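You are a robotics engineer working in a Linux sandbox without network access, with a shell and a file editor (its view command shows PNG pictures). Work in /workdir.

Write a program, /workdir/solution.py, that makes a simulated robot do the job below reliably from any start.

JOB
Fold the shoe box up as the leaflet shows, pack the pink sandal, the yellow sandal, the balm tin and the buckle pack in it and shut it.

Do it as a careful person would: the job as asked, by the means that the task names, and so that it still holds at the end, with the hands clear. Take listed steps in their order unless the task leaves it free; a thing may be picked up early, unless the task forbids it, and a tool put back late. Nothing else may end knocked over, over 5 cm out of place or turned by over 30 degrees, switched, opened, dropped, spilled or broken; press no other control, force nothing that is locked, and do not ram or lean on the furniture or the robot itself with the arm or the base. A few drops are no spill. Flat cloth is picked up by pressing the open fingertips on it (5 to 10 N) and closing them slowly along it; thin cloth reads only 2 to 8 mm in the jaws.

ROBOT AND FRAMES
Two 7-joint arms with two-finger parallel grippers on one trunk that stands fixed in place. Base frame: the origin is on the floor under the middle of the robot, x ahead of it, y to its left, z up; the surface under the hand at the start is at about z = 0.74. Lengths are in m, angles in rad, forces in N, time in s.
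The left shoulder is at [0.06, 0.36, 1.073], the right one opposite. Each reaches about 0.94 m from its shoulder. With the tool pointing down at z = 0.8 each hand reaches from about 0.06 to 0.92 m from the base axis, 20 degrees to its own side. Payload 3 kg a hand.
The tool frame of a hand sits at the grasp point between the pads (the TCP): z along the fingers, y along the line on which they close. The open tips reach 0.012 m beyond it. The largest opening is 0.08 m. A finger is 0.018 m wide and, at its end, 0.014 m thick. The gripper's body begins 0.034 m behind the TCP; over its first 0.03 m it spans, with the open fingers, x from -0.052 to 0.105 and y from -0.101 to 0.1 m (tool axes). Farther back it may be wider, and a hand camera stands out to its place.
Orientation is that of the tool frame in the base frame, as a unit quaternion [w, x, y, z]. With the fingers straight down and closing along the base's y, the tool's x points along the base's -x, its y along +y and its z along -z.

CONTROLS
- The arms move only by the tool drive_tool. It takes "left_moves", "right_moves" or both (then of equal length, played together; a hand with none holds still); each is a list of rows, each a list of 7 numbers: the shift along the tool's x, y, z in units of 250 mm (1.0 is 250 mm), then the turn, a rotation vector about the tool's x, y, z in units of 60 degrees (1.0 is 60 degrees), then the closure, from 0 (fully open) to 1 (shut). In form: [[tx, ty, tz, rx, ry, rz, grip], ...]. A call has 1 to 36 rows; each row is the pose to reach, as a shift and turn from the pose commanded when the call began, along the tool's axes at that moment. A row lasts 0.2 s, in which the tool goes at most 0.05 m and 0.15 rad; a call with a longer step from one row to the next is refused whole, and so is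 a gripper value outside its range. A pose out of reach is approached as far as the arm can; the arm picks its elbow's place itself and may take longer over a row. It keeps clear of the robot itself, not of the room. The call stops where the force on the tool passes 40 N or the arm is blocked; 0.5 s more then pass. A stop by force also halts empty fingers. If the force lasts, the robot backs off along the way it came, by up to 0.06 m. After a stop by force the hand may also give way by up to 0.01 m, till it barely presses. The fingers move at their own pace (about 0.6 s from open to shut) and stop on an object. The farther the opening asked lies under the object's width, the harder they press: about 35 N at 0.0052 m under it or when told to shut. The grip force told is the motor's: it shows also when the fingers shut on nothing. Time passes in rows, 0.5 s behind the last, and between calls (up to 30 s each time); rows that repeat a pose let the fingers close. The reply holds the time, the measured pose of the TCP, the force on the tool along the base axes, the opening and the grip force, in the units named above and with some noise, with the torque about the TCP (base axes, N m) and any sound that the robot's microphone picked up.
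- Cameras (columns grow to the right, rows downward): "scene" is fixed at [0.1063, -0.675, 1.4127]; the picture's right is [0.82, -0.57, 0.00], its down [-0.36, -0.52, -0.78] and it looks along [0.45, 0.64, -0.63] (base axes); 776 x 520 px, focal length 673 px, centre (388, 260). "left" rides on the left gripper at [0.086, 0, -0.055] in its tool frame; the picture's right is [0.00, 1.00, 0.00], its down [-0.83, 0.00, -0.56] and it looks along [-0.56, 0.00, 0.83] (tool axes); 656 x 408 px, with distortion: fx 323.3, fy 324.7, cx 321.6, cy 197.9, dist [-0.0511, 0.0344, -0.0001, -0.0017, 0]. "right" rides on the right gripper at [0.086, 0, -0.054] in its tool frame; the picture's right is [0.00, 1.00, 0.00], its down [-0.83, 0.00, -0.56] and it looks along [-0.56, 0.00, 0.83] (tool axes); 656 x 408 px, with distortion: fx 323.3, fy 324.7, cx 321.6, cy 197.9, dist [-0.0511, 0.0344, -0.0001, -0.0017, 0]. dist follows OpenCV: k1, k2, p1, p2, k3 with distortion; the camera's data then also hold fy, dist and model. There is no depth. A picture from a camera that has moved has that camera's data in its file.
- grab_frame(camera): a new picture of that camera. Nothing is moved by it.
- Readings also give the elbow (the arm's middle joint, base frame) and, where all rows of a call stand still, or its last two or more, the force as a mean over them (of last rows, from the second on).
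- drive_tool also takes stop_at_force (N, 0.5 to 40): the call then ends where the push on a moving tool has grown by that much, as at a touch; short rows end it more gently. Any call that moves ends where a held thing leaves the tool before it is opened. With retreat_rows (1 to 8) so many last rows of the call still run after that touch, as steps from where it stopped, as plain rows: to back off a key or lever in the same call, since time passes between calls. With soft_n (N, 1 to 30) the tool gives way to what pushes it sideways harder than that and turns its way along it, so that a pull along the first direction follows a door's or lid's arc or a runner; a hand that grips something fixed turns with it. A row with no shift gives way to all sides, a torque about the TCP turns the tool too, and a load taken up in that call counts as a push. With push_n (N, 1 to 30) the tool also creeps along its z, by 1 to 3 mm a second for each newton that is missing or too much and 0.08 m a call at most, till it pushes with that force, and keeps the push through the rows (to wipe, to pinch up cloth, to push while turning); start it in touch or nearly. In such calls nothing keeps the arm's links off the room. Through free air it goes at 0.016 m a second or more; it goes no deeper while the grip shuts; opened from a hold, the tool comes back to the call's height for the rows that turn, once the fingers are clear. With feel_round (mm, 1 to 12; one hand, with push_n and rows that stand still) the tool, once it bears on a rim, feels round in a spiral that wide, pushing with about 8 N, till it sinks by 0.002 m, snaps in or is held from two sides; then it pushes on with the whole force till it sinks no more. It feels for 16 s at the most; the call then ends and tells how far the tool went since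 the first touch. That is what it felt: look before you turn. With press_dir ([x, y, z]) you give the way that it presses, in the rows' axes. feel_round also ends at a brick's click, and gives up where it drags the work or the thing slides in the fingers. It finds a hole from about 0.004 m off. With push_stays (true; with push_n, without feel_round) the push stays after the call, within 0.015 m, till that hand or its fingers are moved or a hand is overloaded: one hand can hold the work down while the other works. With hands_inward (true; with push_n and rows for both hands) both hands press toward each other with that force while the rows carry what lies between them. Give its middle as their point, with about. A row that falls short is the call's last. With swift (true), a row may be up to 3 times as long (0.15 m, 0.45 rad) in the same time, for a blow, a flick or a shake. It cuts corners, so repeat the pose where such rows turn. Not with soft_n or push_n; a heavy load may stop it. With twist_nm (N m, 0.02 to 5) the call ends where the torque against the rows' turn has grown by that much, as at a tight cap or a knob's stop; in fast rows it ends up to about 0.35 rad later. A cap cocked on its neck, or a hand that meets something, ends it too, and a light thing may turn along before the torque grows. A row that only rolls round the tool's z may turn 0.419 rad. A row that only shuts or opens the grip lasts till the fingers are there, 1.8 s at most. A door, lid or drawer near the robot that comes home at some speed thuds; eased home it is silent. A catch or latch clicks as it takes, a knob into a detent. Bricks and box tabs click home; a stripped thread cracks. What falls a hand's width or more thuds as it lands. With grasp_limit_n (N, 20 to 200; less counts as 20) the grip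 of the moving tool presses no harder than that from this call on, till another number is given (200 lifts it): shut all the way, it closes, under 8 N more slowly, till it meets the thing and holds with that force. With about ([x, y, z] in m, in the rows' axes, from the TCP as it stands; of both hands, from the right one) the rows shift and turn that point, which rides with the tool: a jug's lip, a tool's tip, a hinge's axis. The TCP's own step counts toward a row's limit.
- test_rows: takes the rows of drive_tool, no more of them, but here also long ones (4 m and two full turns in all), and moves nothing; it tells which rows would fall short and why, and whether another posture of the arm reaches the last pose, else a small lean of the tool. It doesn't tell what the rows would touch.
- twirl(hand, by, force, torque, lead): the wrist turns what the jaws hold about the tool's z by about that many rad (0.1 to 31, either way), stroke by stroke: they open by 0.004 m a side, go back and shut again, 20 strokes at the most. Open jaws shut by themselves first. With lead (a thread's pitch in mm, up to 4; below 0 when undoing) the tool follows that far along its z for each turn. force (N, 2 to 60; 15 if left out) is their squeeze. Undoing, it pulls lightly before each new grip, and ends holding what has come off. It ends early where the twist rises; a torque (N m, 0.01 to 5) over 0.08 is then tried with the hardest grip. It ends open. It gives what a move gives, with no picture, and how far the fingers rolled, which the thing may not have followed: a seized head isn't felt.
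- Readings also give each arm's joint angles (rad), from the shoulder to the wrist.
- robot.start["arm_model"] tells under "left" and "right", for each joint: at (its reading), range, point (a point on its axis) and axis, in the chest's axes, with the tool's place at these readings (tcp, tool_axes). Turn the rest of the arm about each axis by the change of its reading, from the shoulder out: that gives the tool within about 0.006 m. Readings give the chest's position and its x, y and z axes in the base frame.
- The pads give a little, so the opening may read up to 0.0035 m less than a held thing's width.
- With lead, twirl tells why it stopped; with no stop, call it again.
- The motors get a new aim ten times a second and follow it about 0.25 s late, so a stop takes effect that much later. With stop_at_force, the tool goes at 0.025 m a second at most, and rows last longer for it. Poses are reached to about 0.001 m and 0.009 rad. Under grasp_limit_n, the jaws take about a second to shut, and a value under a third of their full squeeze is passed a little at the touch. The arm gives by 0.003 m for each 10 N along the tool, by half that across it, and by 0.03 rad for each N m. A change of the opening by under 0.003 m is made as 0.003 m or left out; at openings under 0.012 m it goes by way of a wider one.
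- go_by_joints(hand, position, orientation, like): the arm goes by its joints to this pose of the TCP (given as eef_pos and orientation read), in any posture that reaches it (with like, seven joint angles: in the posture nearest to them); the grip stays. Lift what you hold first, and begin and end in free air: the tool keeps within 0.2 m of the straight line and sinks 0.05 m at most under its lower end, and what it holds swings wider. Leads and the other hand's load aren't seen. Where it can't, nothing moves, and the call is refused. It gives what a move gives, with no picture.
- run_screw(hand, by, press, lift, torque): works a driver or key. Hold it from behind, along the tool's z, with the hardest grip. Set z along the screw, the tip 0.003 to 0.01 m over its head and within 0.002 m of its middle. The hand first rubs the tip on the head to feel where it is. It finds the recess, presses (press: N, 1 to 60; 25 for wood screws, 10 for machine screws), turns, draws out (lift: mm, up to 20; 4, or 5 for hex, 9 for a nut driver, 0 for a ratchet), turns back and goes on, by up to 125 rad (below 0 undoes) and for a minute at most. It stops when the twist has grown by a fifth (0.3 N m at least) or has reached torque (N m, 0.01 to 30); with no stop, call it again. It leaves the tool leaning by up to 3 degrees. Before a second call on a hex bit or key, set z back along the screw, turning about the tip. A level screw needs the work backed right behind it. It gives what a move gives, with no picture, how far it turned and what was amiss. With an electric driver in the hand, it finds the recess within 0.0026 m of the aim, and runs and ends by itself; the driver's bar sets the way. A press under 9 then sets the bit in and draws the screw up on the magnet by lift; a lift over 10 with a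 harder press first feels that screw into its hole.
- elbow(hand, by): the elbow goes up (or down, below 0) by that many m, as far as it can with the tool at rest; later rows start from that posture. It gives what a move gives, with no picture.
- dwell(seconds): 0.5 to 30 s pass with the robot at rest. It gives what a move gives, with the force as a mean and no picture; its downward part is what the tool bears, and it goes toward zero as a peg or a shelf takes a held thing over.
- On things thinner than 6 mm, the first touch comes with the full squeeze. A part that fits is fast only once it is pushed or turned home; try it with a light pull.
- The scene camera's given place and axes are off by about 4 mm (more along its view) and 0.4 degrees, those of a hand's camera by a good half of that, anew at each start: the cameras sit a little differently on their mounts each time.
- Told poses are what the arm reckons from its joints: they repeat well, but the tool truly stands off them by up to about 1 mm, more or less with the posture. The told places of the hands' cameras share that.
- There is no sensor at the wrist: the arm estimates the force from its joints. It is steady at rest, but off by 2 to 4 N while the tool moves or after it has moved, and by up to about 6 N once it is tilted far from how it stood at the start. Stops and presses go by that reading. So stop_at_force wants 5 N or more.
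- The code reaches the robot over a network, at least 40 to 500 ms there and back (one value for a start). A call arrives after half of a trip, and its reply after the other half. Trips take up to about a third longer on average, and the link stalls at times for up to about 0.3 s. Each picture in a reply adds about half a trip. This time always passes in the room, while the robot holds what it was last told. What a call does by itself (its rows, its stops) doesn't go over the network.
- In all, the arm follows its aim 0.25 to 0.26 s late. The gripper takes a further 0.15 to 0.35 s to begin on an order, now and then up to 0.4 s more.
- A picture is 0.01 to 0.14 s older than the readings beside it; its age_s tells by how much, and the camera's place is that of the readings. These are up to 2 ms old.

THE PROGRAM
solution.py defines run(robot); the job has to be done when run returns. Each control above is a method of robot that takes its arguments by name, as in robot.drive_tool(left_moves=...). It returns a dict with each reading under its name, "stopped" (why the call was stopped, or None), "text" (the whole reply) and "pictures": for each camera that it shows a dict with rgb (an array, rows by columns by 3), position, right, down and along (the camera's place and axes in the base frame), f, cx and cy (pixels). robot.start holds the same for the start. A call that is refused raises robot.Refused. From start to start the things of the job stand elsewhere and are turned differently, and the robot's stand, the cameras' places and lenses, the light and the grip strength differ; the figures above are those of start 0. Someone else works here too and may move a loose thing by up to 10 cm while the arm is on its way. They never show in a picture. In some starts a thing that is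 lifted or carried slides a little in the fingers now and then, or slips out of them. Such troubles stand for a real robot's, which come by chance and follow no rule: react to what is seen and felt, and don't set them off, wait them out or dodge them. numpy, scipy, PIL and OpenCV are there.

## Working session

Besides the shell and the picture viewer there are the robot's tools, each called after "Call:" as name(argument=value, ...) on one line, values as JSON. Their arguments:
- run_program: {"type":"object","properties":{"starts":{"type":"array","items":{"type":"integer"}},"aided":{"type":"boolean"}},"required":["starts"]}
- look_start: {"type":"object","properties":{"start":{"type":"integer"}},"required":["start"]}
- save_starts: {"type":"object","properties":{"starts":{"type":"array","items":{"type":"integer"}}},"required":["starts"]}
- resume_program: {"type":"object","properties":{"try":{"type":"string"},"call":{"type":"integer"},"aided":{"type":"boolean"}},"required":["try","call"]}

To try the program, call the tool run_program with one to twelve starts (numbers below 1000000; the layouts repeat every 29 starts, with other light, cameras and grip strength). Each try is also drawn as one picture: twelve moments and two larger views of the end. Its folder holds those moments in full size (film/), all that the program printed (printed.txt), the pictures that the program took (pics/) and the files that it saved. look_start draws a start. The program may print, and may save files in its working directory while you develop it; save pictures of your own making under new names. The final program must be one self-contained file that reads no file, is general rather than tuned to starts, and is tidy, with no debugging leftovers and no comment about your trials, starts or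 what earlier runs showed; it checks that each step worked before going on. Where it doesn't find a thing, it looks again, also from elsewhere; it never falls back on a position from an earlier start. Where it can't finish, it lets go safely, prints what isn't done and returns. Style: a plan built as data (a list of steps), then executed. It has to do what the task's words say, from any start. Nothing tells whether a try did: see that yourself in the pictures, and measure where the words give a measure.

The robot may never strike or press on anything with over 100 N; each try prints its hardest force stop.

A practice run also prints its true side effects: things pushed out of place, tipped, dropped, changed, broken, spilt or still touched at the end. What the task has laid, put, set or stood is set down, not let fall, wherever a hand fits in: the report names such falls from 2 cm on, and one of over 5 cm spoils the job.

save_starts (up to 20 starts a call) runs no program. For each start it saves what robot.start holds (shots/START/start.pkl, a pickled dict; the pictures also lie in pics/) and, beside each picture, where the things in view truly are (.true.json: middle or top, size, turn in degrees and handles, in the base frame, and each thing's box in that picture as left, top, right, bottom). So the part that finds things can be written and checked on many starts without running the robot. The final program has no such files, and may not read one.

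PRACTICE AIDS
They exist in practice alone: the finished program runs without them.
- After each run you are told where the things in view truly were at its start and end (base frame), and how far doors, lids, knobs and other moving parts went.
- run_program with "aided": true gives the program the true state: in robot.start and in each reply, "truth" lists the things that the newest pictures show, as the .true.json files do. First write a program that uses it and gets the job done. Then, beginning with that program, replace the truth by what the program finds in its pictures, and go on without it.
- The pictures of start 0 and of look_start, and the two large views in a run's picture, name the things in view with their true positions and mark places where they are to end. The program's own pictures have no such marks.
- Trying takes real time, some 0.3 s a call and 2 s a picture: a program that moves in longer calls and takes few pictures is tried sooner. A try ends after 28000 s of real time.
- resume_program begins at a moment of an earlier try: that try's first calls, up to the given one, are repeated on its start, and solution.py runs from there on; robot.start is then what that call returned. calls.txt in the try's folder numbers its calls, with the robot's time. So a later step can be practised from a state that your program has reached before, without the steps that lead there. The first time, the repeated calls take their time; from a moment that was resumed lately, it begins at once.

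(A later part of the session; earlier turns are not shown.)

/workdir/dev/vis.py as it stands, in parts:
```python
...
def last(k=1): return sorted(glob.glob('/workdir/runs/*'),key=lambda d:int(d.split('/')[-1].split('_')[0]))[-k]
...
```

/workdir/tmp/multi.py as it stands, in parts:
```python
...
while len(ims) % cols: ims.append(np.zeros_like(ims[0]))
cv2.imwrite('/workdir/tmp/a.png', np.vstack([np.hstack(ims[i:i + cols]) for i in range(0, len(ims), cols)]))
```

```bash
cd /workdir && cat > tmp/last.py <<'E'
#!/usr/bin/env python3
# last.py RUN cols count [skip] -> tmp/a.png : the last pictures of a final-build run
import sys, glob, cv2, numpy as np
run, cols, count = sys.argv[1], int(sys.argv[2]), int(sys.argv[3]); skip = int(sys.argv[4]) if len(sys.argv) > 4 else 0
fs = sorted(glob.glob(f'/workdir/runs/{run}/pics/*.png'), key=lambda f: int(f.split('/')[-1].split('_')[0])); fs = [f for f in fs if 'scene' not in f]
fs = fs[len(fs) - count - skip:len(fs) - skip]; ims = []
for f in fs:
    im = cv2.imread(f); im = (255 * (im / 255) ** 0.75).astype(np.uint8); cv2.putText(im, f.split('/')[-1], (5, 20), 0, 0.6, (0, 0, 255), 2); ims.append(im)
while len(ims) % cols: ims.append(np.zeros_like(ims[0]))
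cv2.imwrite('/workdir/tmp/a.png', np.vstack([np.hstack(ims[i:i + cols]) for i in range(0, len(ims), cols)]))
E
chmod +x tmp/last.py; tmp/last.py 098_start104 3 12 3; cat src/z_dev.py
```

```text
# ======== dev only
import pickle, time, base64, zlib, sys, traceback
np.set_printoptions(suppress=True, precision=1, linewidth=200)
SHORT = {'far side': 'ls', 'near side': 'rs'}
def tname(n): return 'shoe box ' + n.replace('far', 'left').replace('near', 'right').replace('wing', 'lid wing').replace('flap', 'lid flap')
def short(n): return ''.join(w[0] for w in n.split()) if ' ' in n else n[:3]
class Spy:
    def __init__(s, robot, n): s.r = robot; s.n = n; s.start = robot.start; s.Refused = robot.Refused; s.shots = []; s.T = {}; s.fresh = {}; s.job = None; s.log = open('log.txt', 'w'); s.clock = 0
    def __getattr__(s, name):
        def f(**kw):
            r = getattr(s.r, name)(**kw); s.n += 1
            if name == 'grab_frame':
                T = r.get('truth', []); T = T['things'] if isinstance(T, dict) else T
                for t in T: s.T[t['name']] = t; s.fresh[t['name']] = t
                p = dict(r['pictures'][kw['camera']]); p['rgb'] = cv2.imencode('.webp', p['rgb'], [cv2.IMWRITE_WEBP_QUALITY, 97])[1] if False else p['rgb']
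                s.shots.append(dict(n=s.n, cam=kw['camera'], pic=p, truth=T)); s.log.write(f'{s.n} pic {len(s.shots) - 1} {kw["camera"]}\n')
            else:
                s.clock = r['clock']; fr = s.job.box.pose if s.job.box else ORIGIN; fn = sys._getframe(1)
                while fn.f_code.co_name in ('call', 'attempt', 'drive', 'go', 'travel', 'lift', 'wait', 'look_from_lookout', 'carry', 'work', 'go_both', 'jaws'): fn = fn.f_back
                o = ''.join(f" | {h[0]} {seen_from(fr, np.array(r[h + '_eef_pos']) * 1000 - 740 * Z)} F{np.array(r[h + '_force']) @ rz(fr[2])} g{r[h + '_finger_gap'] * 1000:.1f}" for h in HANDS) + ' | q' + ' '.join(str(np.array(r[h + '_joint angles'])) for h in HANDS)
                s.log.write(f"{s.n} {r['clock']:.0f}s {fn.f_code.co_name}:{fn.f_lineno}{o}\n".replace('  ', ' ').replace('  ', ' ').replace('[ ', '['))
                for ln in r['text'].split('\n'):
                    if not ln.startswith(('left_', 'right_', 'chest', 'clock', 'stops so', 'truth')) and 'joints allow' not in ln and 'as much as was asked' not in ln and ln.strip():
                        s.log.write('   ! ' + ln[:300] + '\n')
                        if 'meet' in ln: s.log.write(f"   ! {r['left_joint angles']} {r['right_joint angles']} {r['left_elbow']} {r['right_elbow']}\n")
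                        if ('push' not in ln[:25] or 'stopped' in ln) and 'elbow' not in fn.f_code.co_name: say(f'   ! {s.n} {fn.f_code.co_name}:{fn.f_lineno} {ln[:150]}')
            return r
        return f
NOTES = []
def say(t): NOTES.append(t); SPY.log.write('# ' + t + '\n'); SPY.log.flush()
_look = Job.look
def look(job, hands):
    outcomes = job.outcomes
    SPY.fresh = {}; before = Box(job.box.pose, job.box.angles); k = len(SPY.shots)
    LOOKS.append(dict(shots=list(range(k, k + len(hands))), pose=before.pose, angles=before.angles, outcomes=outcomes, leaflet=job.table.leaflet_x, cams={h: (c.mount, c.tint) for h, c in job.cameras.items()}))
    r = _look(job, hands); b = job.box; t = SPY.fresh.get('shoe box'); o = ''
    if t: o = f"err {seen_from((*(np.array(t['centre'][:2]) * 1000), t['yaw'] - 180), b.pose[:2])} {wrap(b.pose[2] - t['yaw'] + 180):.1f}" + (f" TILT {t['tilt']}" if t['tilt'] else '')
    ex = [e for o in outcomes for e in o]
    for n, a in b.angles.items():
        tr = SPY.fresh.get(tname(n), {}).get('now')
        if n in ex or (tr is not None and abs(tr - a) > 9) or abs(a - before.angles[n]) > 4: o += f" {short(n)}={a:.0f}" + (f"({tr:.0f})" if tr is not None else '')
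    say(f'   {SPY.n} look{k} d{seen_from(before.pose, b.pose[:2])} {b.pose[2] - before.pose[2]:.1f} {o}')
    return r
Job.look = look
LOOKS = []
def peek(job, hand, names, tag=''):
    SPY.fresh = {}; SPY.grab_frame(camera=hand); t = SPY.fresh.get('shoe box'); m = job.arms.measured(hand)
    o = f"   {SPY.n} peek{len(SPY.shots) - 1} {tag} at {seen_from(job.box.pose, m.place)} F{job.arms.force(hand) @ rz(job.box.pose[2])} g{m.gap:.1f}"
    if t: o += f" box {seen_from(job.box.pose, np.array(t['centre'][:2]) * 1000)} tilt {t['tilt']}"
    if not names: o = o.split(' RF')[0] + ''.join(f" {n[:4]}{seen_from((*(np.array(t['centre'][:2]) * 1000), t['yaw'] - 180), np.array(SPY.fresh[n]['centre'][:2]) * 1000)}" for n in SHAPES if n in SPY.fresh and t and np.hypot(*(np.array(SPY.fresh[n]['centre'][:2]) - t['centre'][:2])) < 0.13)
    say(o + ''.join(f" {short(n)}={SPY.fresh.get(tname(n), {}).get('now')}" for n in names))
def run(robot):
    global SPY, print
    number = 0; SPY = Spy(robot, 0); job = SPY.job = Job(SPY); first = 0; states = {}; t0 = time.time(); print = lambda t: say('>> ' + t)
    if RESUME:
        st = min(pickle.loads(zlib.decompress(base64.b64decode(RESUME))), key=lambda st: abs(st['clock'] - robot.start['clock']) + sum(np.linalg.norm(a[0] - job.arms.measured(h).place) for h, a in st['aim'].items())); SPY.clock = robot.start['clock']; first = st['step']; SPY.n = st['n']
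        job.box = Box(*st['box']); job.table = Table.__new__(Table); job.table.__dict__ = st['table']
        job.cameras = {h: Camera(*c) for h, c in st['cams'].items()}; job.arms.aim |= {h: Pose(*a) for h, a in st['aim'].items()}; job.__dict__.update(st['rest'])
    try:
        for number, step in list(enumerate(PLAN))[first:LAST + 1]:
            if job.table: states[number] = dict(step=number, n=SPY.n, clock=SPY.clock, box=(job.box.pose.copy(), dict(job.box.angles)), table=job.table.__dict__, cams={h: (c.mount, c.tint) for h, c in job.cameras.items()},
                aim={h: (a.place, a.turn, a.gap) for h, a in job.arms.aim.items()}, rest=pickle.loads(pickle.dumps({k: v for k, v in job.__dict__.items() if k not in ('robot', 'arms', 'cameras', 'box', 'table', 'holding')})))
            say(f'{number} @{SPY.n} {SPY.clock:.0f}s {step[0]}')
            if not carry_out(job, *step): say('FAILED'); break
            if number == 0: say(f'   box {job.box.pose} work {job.work_pose} edge {job.table.edge:.0f} margin {job.table.margin(job.work_pose):.0f}')
        else: say('END')
        if AFTER: AFTER(job)
    except Exception: say(traceback.format_exc()[-900:])
    open('notes.txt', 'w').write('\n'.join(NOTES) + '\n')
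    sys.stdout.write(f'{NOTES[-1]} in step {number}, {sum(n.startswith(">>") for n in NOTES)} troubles, {time.time() - t0:.0f}s real\n')
    pickle.dump(dict(states=states, looks=LOOKS), open('states.pkl', 'wb'))
    for s in SPY.shots: s['pic']['rgb'] = cv2.imencode('.jpg', s['pic']['rgb'], [cv2.IMWRITE_JPEG_QUALITY, 97, cv2.IMWRITE_JPEG_SAMPLING_FACTOR, cv2.IMWRITE_JPEG_SAMPLING_FACTOR_444])[1]
    pickle.dump(SPY.shots, open('shots.pkl', 'wb'))
def PEEK(job, hand, tag, names=('back wall', 'lid', 'flap', 'near wing', 'far wing')):
    if PEEKING and hand == 'over': hand = 'left'; job.travel(left=Pose(vec(0, 0, 200), DOWN))
    if PEEKING: peek(job, hand, names, tag + f' RF{job.arms.force("right") @ rz(job.box.pose[2])}')
PEEKING = False; RESUME = None; LAST = 99; AFTER = None
```

View /workdir/tmp/a.png

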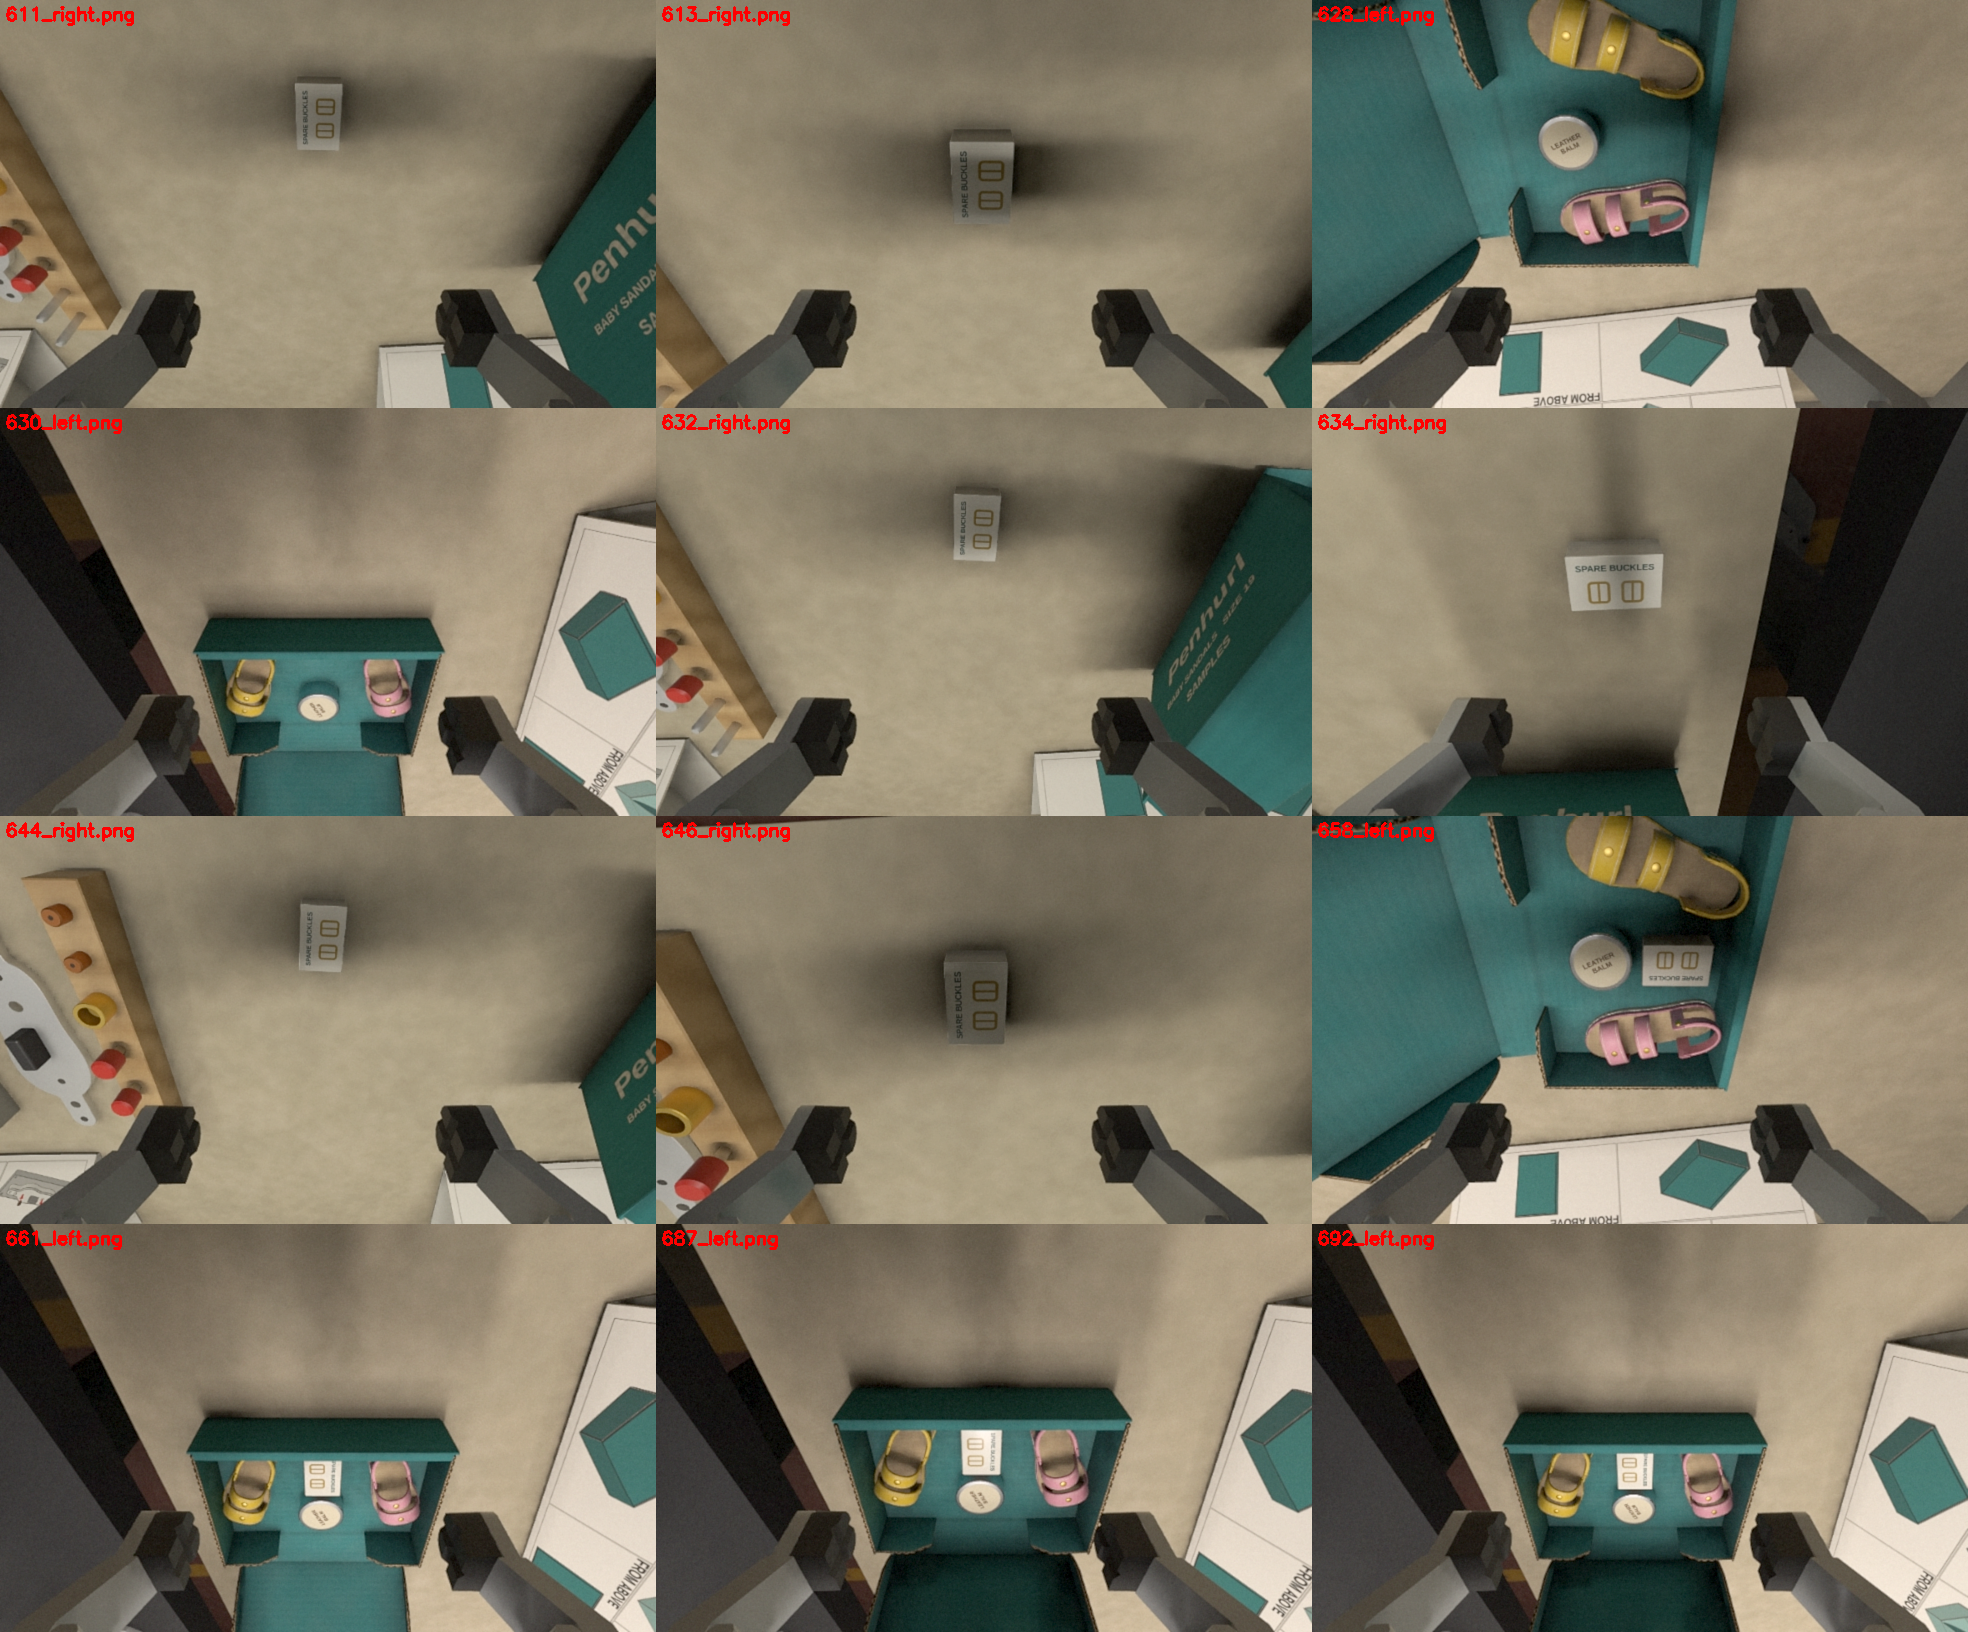

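```bash
cd /workdir && tmp/last.py 098_start104 4 16 15 && python3 -c "
import cv2; im=cv2.imread('tmp/a.png'); cv2.imwrite('tmp/a.png', cv2.resize(im,None,fx=0.75,fy=0.75,interpolation=cv2.INTER_AREA))"; cat src/d_things.py
```

```text
# ---------------------------------------------------------------------------------------------------- the things

@dataclass
class Shape:
    """How a thing looks, in its own frame: x along it, z up from the table."""
    size: tuple         # length, width, height
    level: float        # the height at which most of its colour lies
    turns: int          # how many headings a search has to try
    enough: float       # the likeness from which on a find is believed
    patches: dict       # for each of its colours polygons in space, each with its strength in that colour

    def footprint(self, pose):
        return placed(pose, rectangle(-0.5, 0.5, -0.5, 0.5) * self.size[:2])


def ribbon(points, across, strength=1.0):
    return [(vec(a, b, b + across, a + across), strength) for a, b in zip(points, points[1:])]


def sandal_shape(colour):
    half_turn = np.linspace(0, 180, 8)
    middle_strap = [vec(-7, -3 + 17.5 * cos(a), 8 + 25 * sin(a)) for a in half_turn]
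    toe_strap = [vec(22, -1 + 21 * cos(a), 8 + 19 * sin(a)) for a in half_turn]
    patches = ribbon(middle_strap, 15 * X) + ribbon(toe_strap, 18 * X)
    for radius in (15, 17.5):
        heel = [vec(-43 - radius * sin(a), -3 + radius * cos(a), 28) for a in half_turn]
        patches += ribbon([heel[0] + 20 * X, *heel, heel[-1] + 20 * X], 11 * Z)
    for y in (13, -19):
        patches += ribbon([vec(-35, y, 8), vec(-35, y, 28)], 12 * X)
    sole = [(-61, -3), (-55, 9), (-42, 15), (-8, 14), (24, 22), (42, 20), (55, 11), (61, -1),
            (55, -13), (42, -21), (22, -24), (-8, -21), (-42, -21), (-55, -15), (-61, -3)]
    rim = ribbon([vec(x, y, 4) for x, y in sole], 4 * Z, 0.5)
    return Shape((122, 48, 39), 25, 24, 0.7, {colour: rim + patches})


def tin_shape():
    rim, label = (vec(*[(radius * cos(a), radius * sin(a), 21) for a in range(0, 360, 15)]) for radius in (24, 20.5))
    return Shape((48, 48, 21), 21, 1, 0.58, {'white': [(rim, 1.0), (label, 0.3)], 'cream': [(rim, -0.7), (label, 0.8)]})


def pack_shape():
    faces = [(rectangle(-25.5, 25.5, -16.5, 16.5), 1.0), (rectangle(-14.5, -3.5, 0, 12), 0.2), (rectangle(3.5, 14.5, 0, 12), 0.2)]
    patches = [(np.c_[corners, [22] * 4], strength) for corners, strength in faces]
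    return Shape((52, 34, 22), 22, 24, 0.7, {'white': patches})


SHAPES = {'pink sandal': sandal_shape('pink'), 'yellow sandal': sandal_shape('yellow'),
          'balm tin': tin_shape(), 'buckle pack': pack_shape()}
RIVALS = {'balm tin': 'buckle pack', 'buckle pack': 'balm tin'}


def drawn(shape, colour, pose, chart, view=None):
    """One colour of the shape on a chart at its level, as the view would show it or as seen from straight above."""
    image = np.zeros(chart.shape, np.float32)
    corners = placed(pose, np.vstack([polygon for polygon, _ in shape.patches[colour]]))
    cells = np.round(chart.cells(view.shadow(corners, shape.level) if view else corners) * 16).astype(np.int32)
    for polygon, strength in shape.patches[colour]:
        cv2.fillConvexPoly(image, cells[:len(polygon)], strength, shift=4)
        cells = cells[len(polygon):]
    return cv2.GaussianBlur(image, (0, 0), 1.5 / chart.cell)


def seen(shape, colour, chart, view):
    return cv2.GaussianBlur(view.charted(view.colours[colour], chart, shape.level), (0, 0), 0.9 / chart.cell)


def match(shape, view, pose):
    """Refines a thing's pose in a view; also gives the likeness, at most 1."""
    chart = Chart.around(pose, shape.size[0] * 0.5 + 35, 0.8)
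    plain = 'white' in shape.patches
    window = chart.paint([shape.footprint(pose)], 9 if plain else 30)
    layers = {colour: seen(shape, colour, chart, view)[window] for colour in shape.patches}

    def likeness(colour, values):
        a, b = (layer - layer.mean() for layer in (layers[colour], drawn(shape, colour, values, chart, view)[window]))
        return (a @ b) / np.sqrt((a @ a + 0.002 * a.size) * (b @ b) + 1e-9)

    pose, lowest = descend(lambda values: -np.mean([likeness(colour, values) for colour in layers]),
                           pose, (3, 3, 6 * (shape.turns > 1)), 4)
    distance = chart.distance(chart.paint([shape.footprint(pose)]))
    standing_free = view.charted(view.table | view.teal, chart, shape.level)[(distance > 8) & (distance < 22)].mean()
    return pose, -lowest * min(1, standing_free + (0.2 if plain else 0.35))


def candidates(shape, view, chart, count):
    """The likeliest poses of a shape within the chart, each with its likeness."""
    patch = Chart.around((0, 0), shape.size[0] * 0.55 + 6, chart.cell)
    area = patch.shape[0] * patch.shape[1]
    yaws = np.arange(shape.turns) * 360 / shape.turns
    scores = [0] * shape.turns
    for colour in shape.patches:
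        layer = seen(shape, colour, chart, view)
        mean, square = (cv2.matchTemplate(image, np.ones(patch.shape, np.float32), cv2.TM_CCORR) for image in (layer, layer ** 2))
        spread = np.sqrt(np.maximum(square - mean ** 2 / area, 0) + 0.002 * area)
        for k, yaw in enumerate(yaws):
            template = drawn(shape, colour, (0, 0, yaw), patch)
            template -= template.mean()
            scores[k] += cv2.matchTemplate(layer, template / np.linalg.norm(template), cv2.TM_CCORR) / spread
    guesses = []
    for _ in range(count):
        k, row, column = np.unravel_index(np.argmax(scores), np.shape(scores))
        guesses.append((*(chart.corner + ((column, row) + patch.cells((0, 0))) * chart.cell), yaws[k]))
        cv2.circle(scores[k], (int(column), int(row)), int(30 / chart.cell), -1, -1)
    return [match(shape, view, pose) for pose in guesses]


def spot(name, views, chart, leniency=0):
    """The pose of a thing within the chart, or None; what looks more like its rival does not count."""
    found = [(pose, likeness, view) for view in views for pose, likeness in candidates(SHAPES[name], view, chart, 4)]
    for pose, likeness, view in sorted(found, key=lambda candidate: -candidate[1]):
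        if likeness > SHAPES[name].enough - leniency:
            if name not in RIVALS or likeness > candidates(SHAPES[RIVALS[name]], view, Chart.around(pose, 50, 2), 1)[0][1]:
                return pose
    return None


# ---------------------------------------------------------------------------------------------------- the table

ROOM = Chart(100, 1000, -700, 700, 2)
REACH = 770
SHOULDER = {'left': vec(60, 360), 'right': vec(60, -360)}
KEEP_CLEAR = [rectangle(-182, 182, -285, 165), rectangle(-115, 115, -338, 200), rectangle(-40, 40, -450, 290)]
NEEDS_TABLE = vec((-170, 52), (-158, -248))
NEEDS_ROOM = vec((160, 150), (205, 90), (205, 40), (205, -10), (205, -60), (205, -110), (192, -215), (192, -280))


class Table:
    """The table top as a survey shows it: its near edge, what stands on it for good, and where it is bare."""

    def __init__(self, views, covered):
        x, y = np.moveaxis(ROOM.points, 2, 0)
        seen = np.max([view.charted(view.table, ROOM) for view in views], axis=0) > 0.5
        seen = cv2.morphologyEx(seen.astype(np.uint8), cv2.MORPH_CLOSE, np.ones((2, 2), np.uint8))
        seen = cv2.morphologyEx(seen, cv2.MORPH_OPEN, np.ones((5, 5), np.uint8)) > 0
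        self.edge = np.percentile(x[0, seen[np.abs(y[:, 0]) < 450].argmax(1)], 30)
        ground = (seen | ROOM.paint(covered, 6)) & (x >= self.edge)
        fixed = (~ground & (x > self.edge + 10) & (y < 460)).astype(np.uint8)
        fixed = cv2.morphologyEx(fixed, cv2.MORPH_OPEN, np.ones((11, 11), np.uint8)) > 0
        self.room = ROOM.distance(fixed) - ROOM.distance(~fixed)
        self.inland = ROOM.distance(fixed | (x < self.edge) | (~ground & (y >= 460)))
        self.leaflet_x = x[fixed & (x > self.edge + 250) & (np.abs(y) < 300)].min()

    def margin(self, pose):
        """The room to spare for the hands, between the table's edge and the leaflet, with the blank at this pose."""
        return min(placed(pose, NEEDS_TABLE)[:, 0].min() - self.edge, ROOM.read(self.room, placed(pose, NEEDS_ROOM)).min())

    def work_pose(self, obstacles, cramped_y):
        """The best pose of the blank for folding it, sparing the obstacles (polygons) where that costs little.

        On a table close to the robot the blank belongs at cramped_y, away from the shoulder of the folding arm."""
        def merit(pose):
            in_the_way = sum(overlap(polygon, work_zone(pose)) for polygon in obstacles)
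            return (min(self.margin(pose), 12) - 2 * in_the_way - 0.25 * abs(pose[2]) - 0.02 * abs(pose[0] - 500)
                    - 0.2 * abs(pose[1] - np.interp(pose[0], [375, 420], [cramped_y, 80])))

        return vec(*max(((x, y, yaw) for x in np.arange(self.edge + 160, self.edge + 290, 4)
                         for y in range(48, 113, 8) for yaw in range(-8, 9, 2)), key=merit))


def work_zone(pose):
    return [placed(pose, polygon) for polygon in KEEP_CLEAR]


def overlap(polygon, others):
    """Whether a convex polygon meets any of the other convex polygons."""
    return any(cv2.intersectConvexConvex(np.float32(polygon), np.float32(other))[0] > 0 for other in others)
```

View /workdir/tmp/a.png

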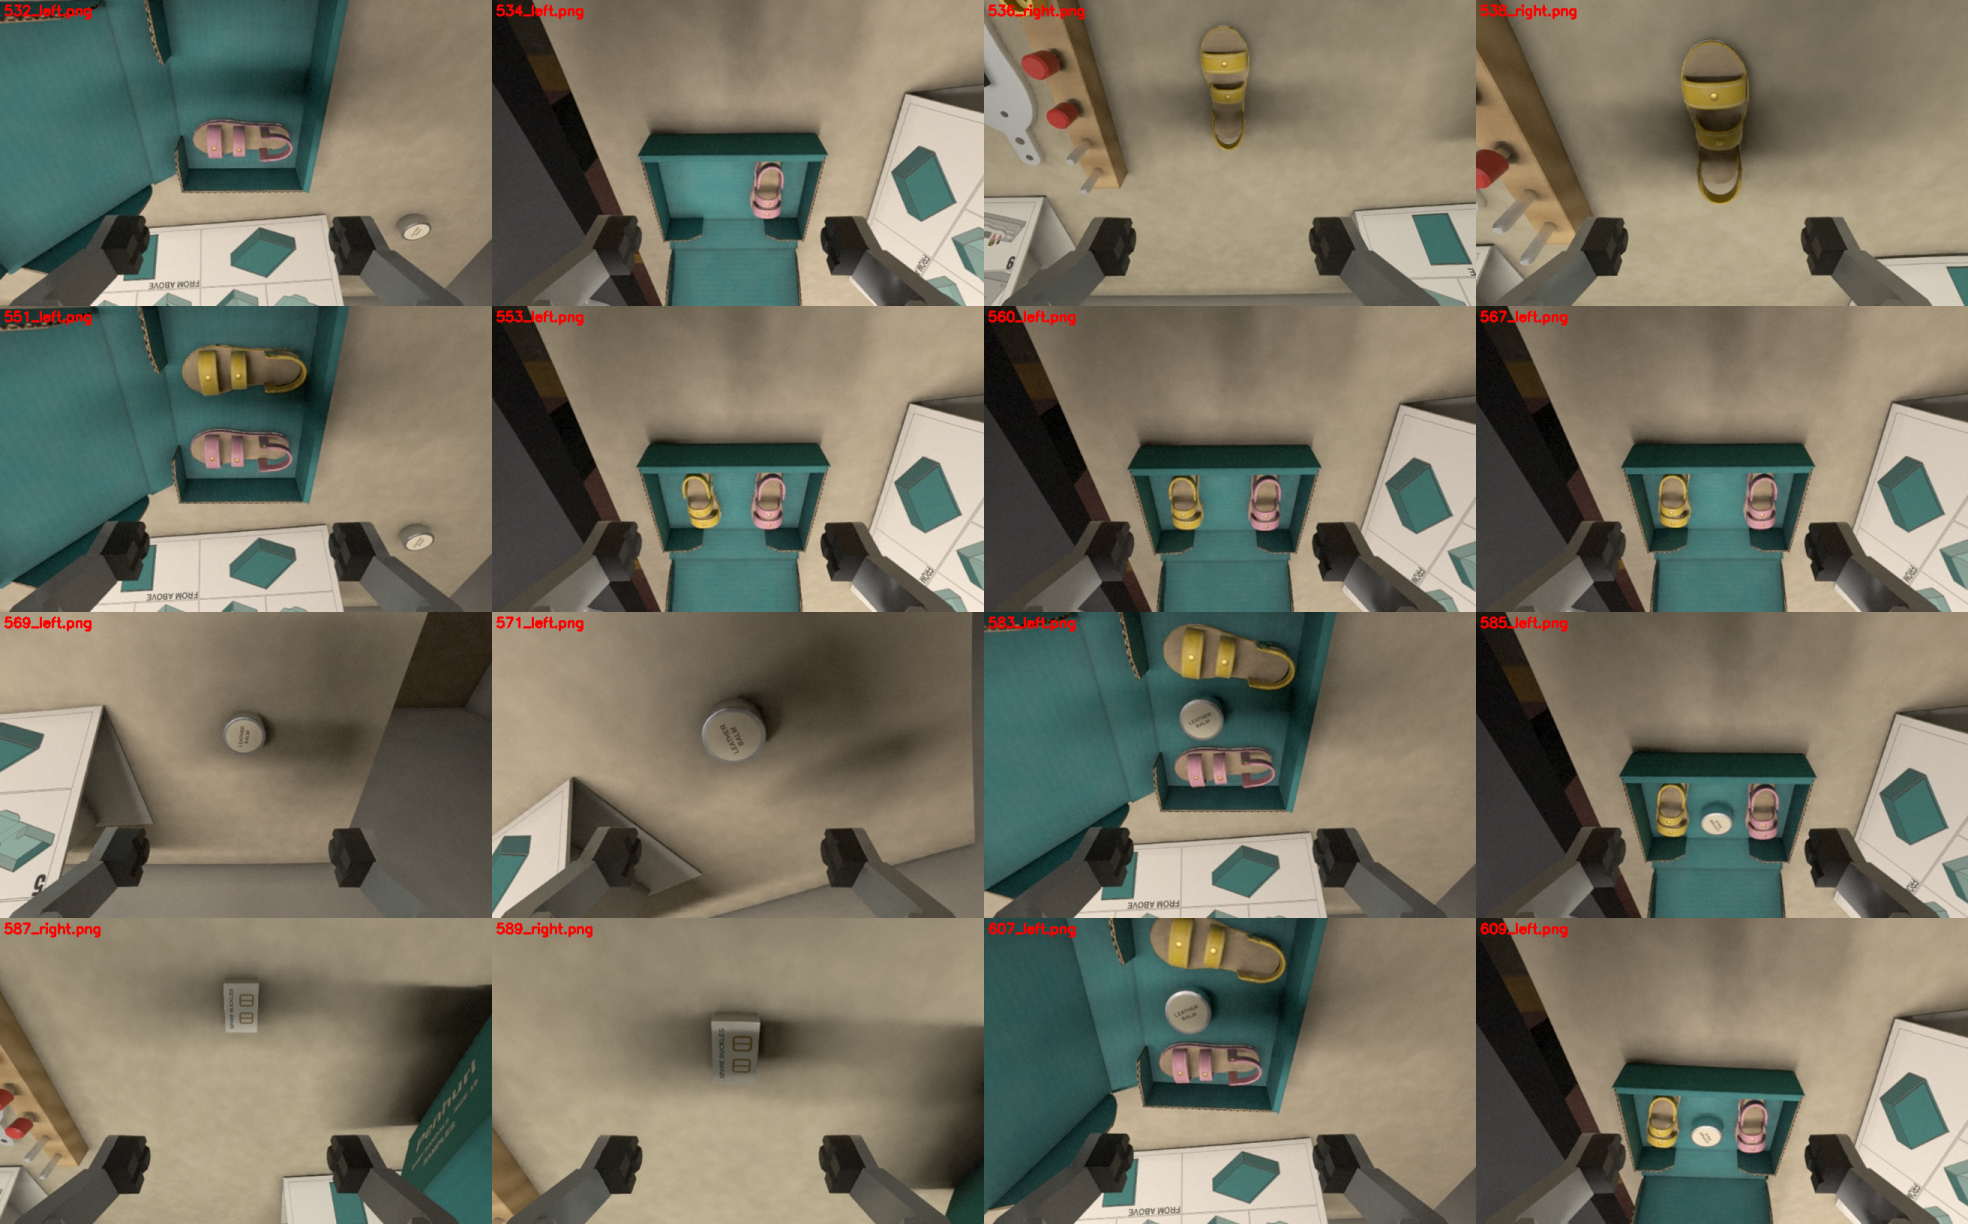

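```bash
cd /workdir && ./build.py
```

```text
(no output)
```

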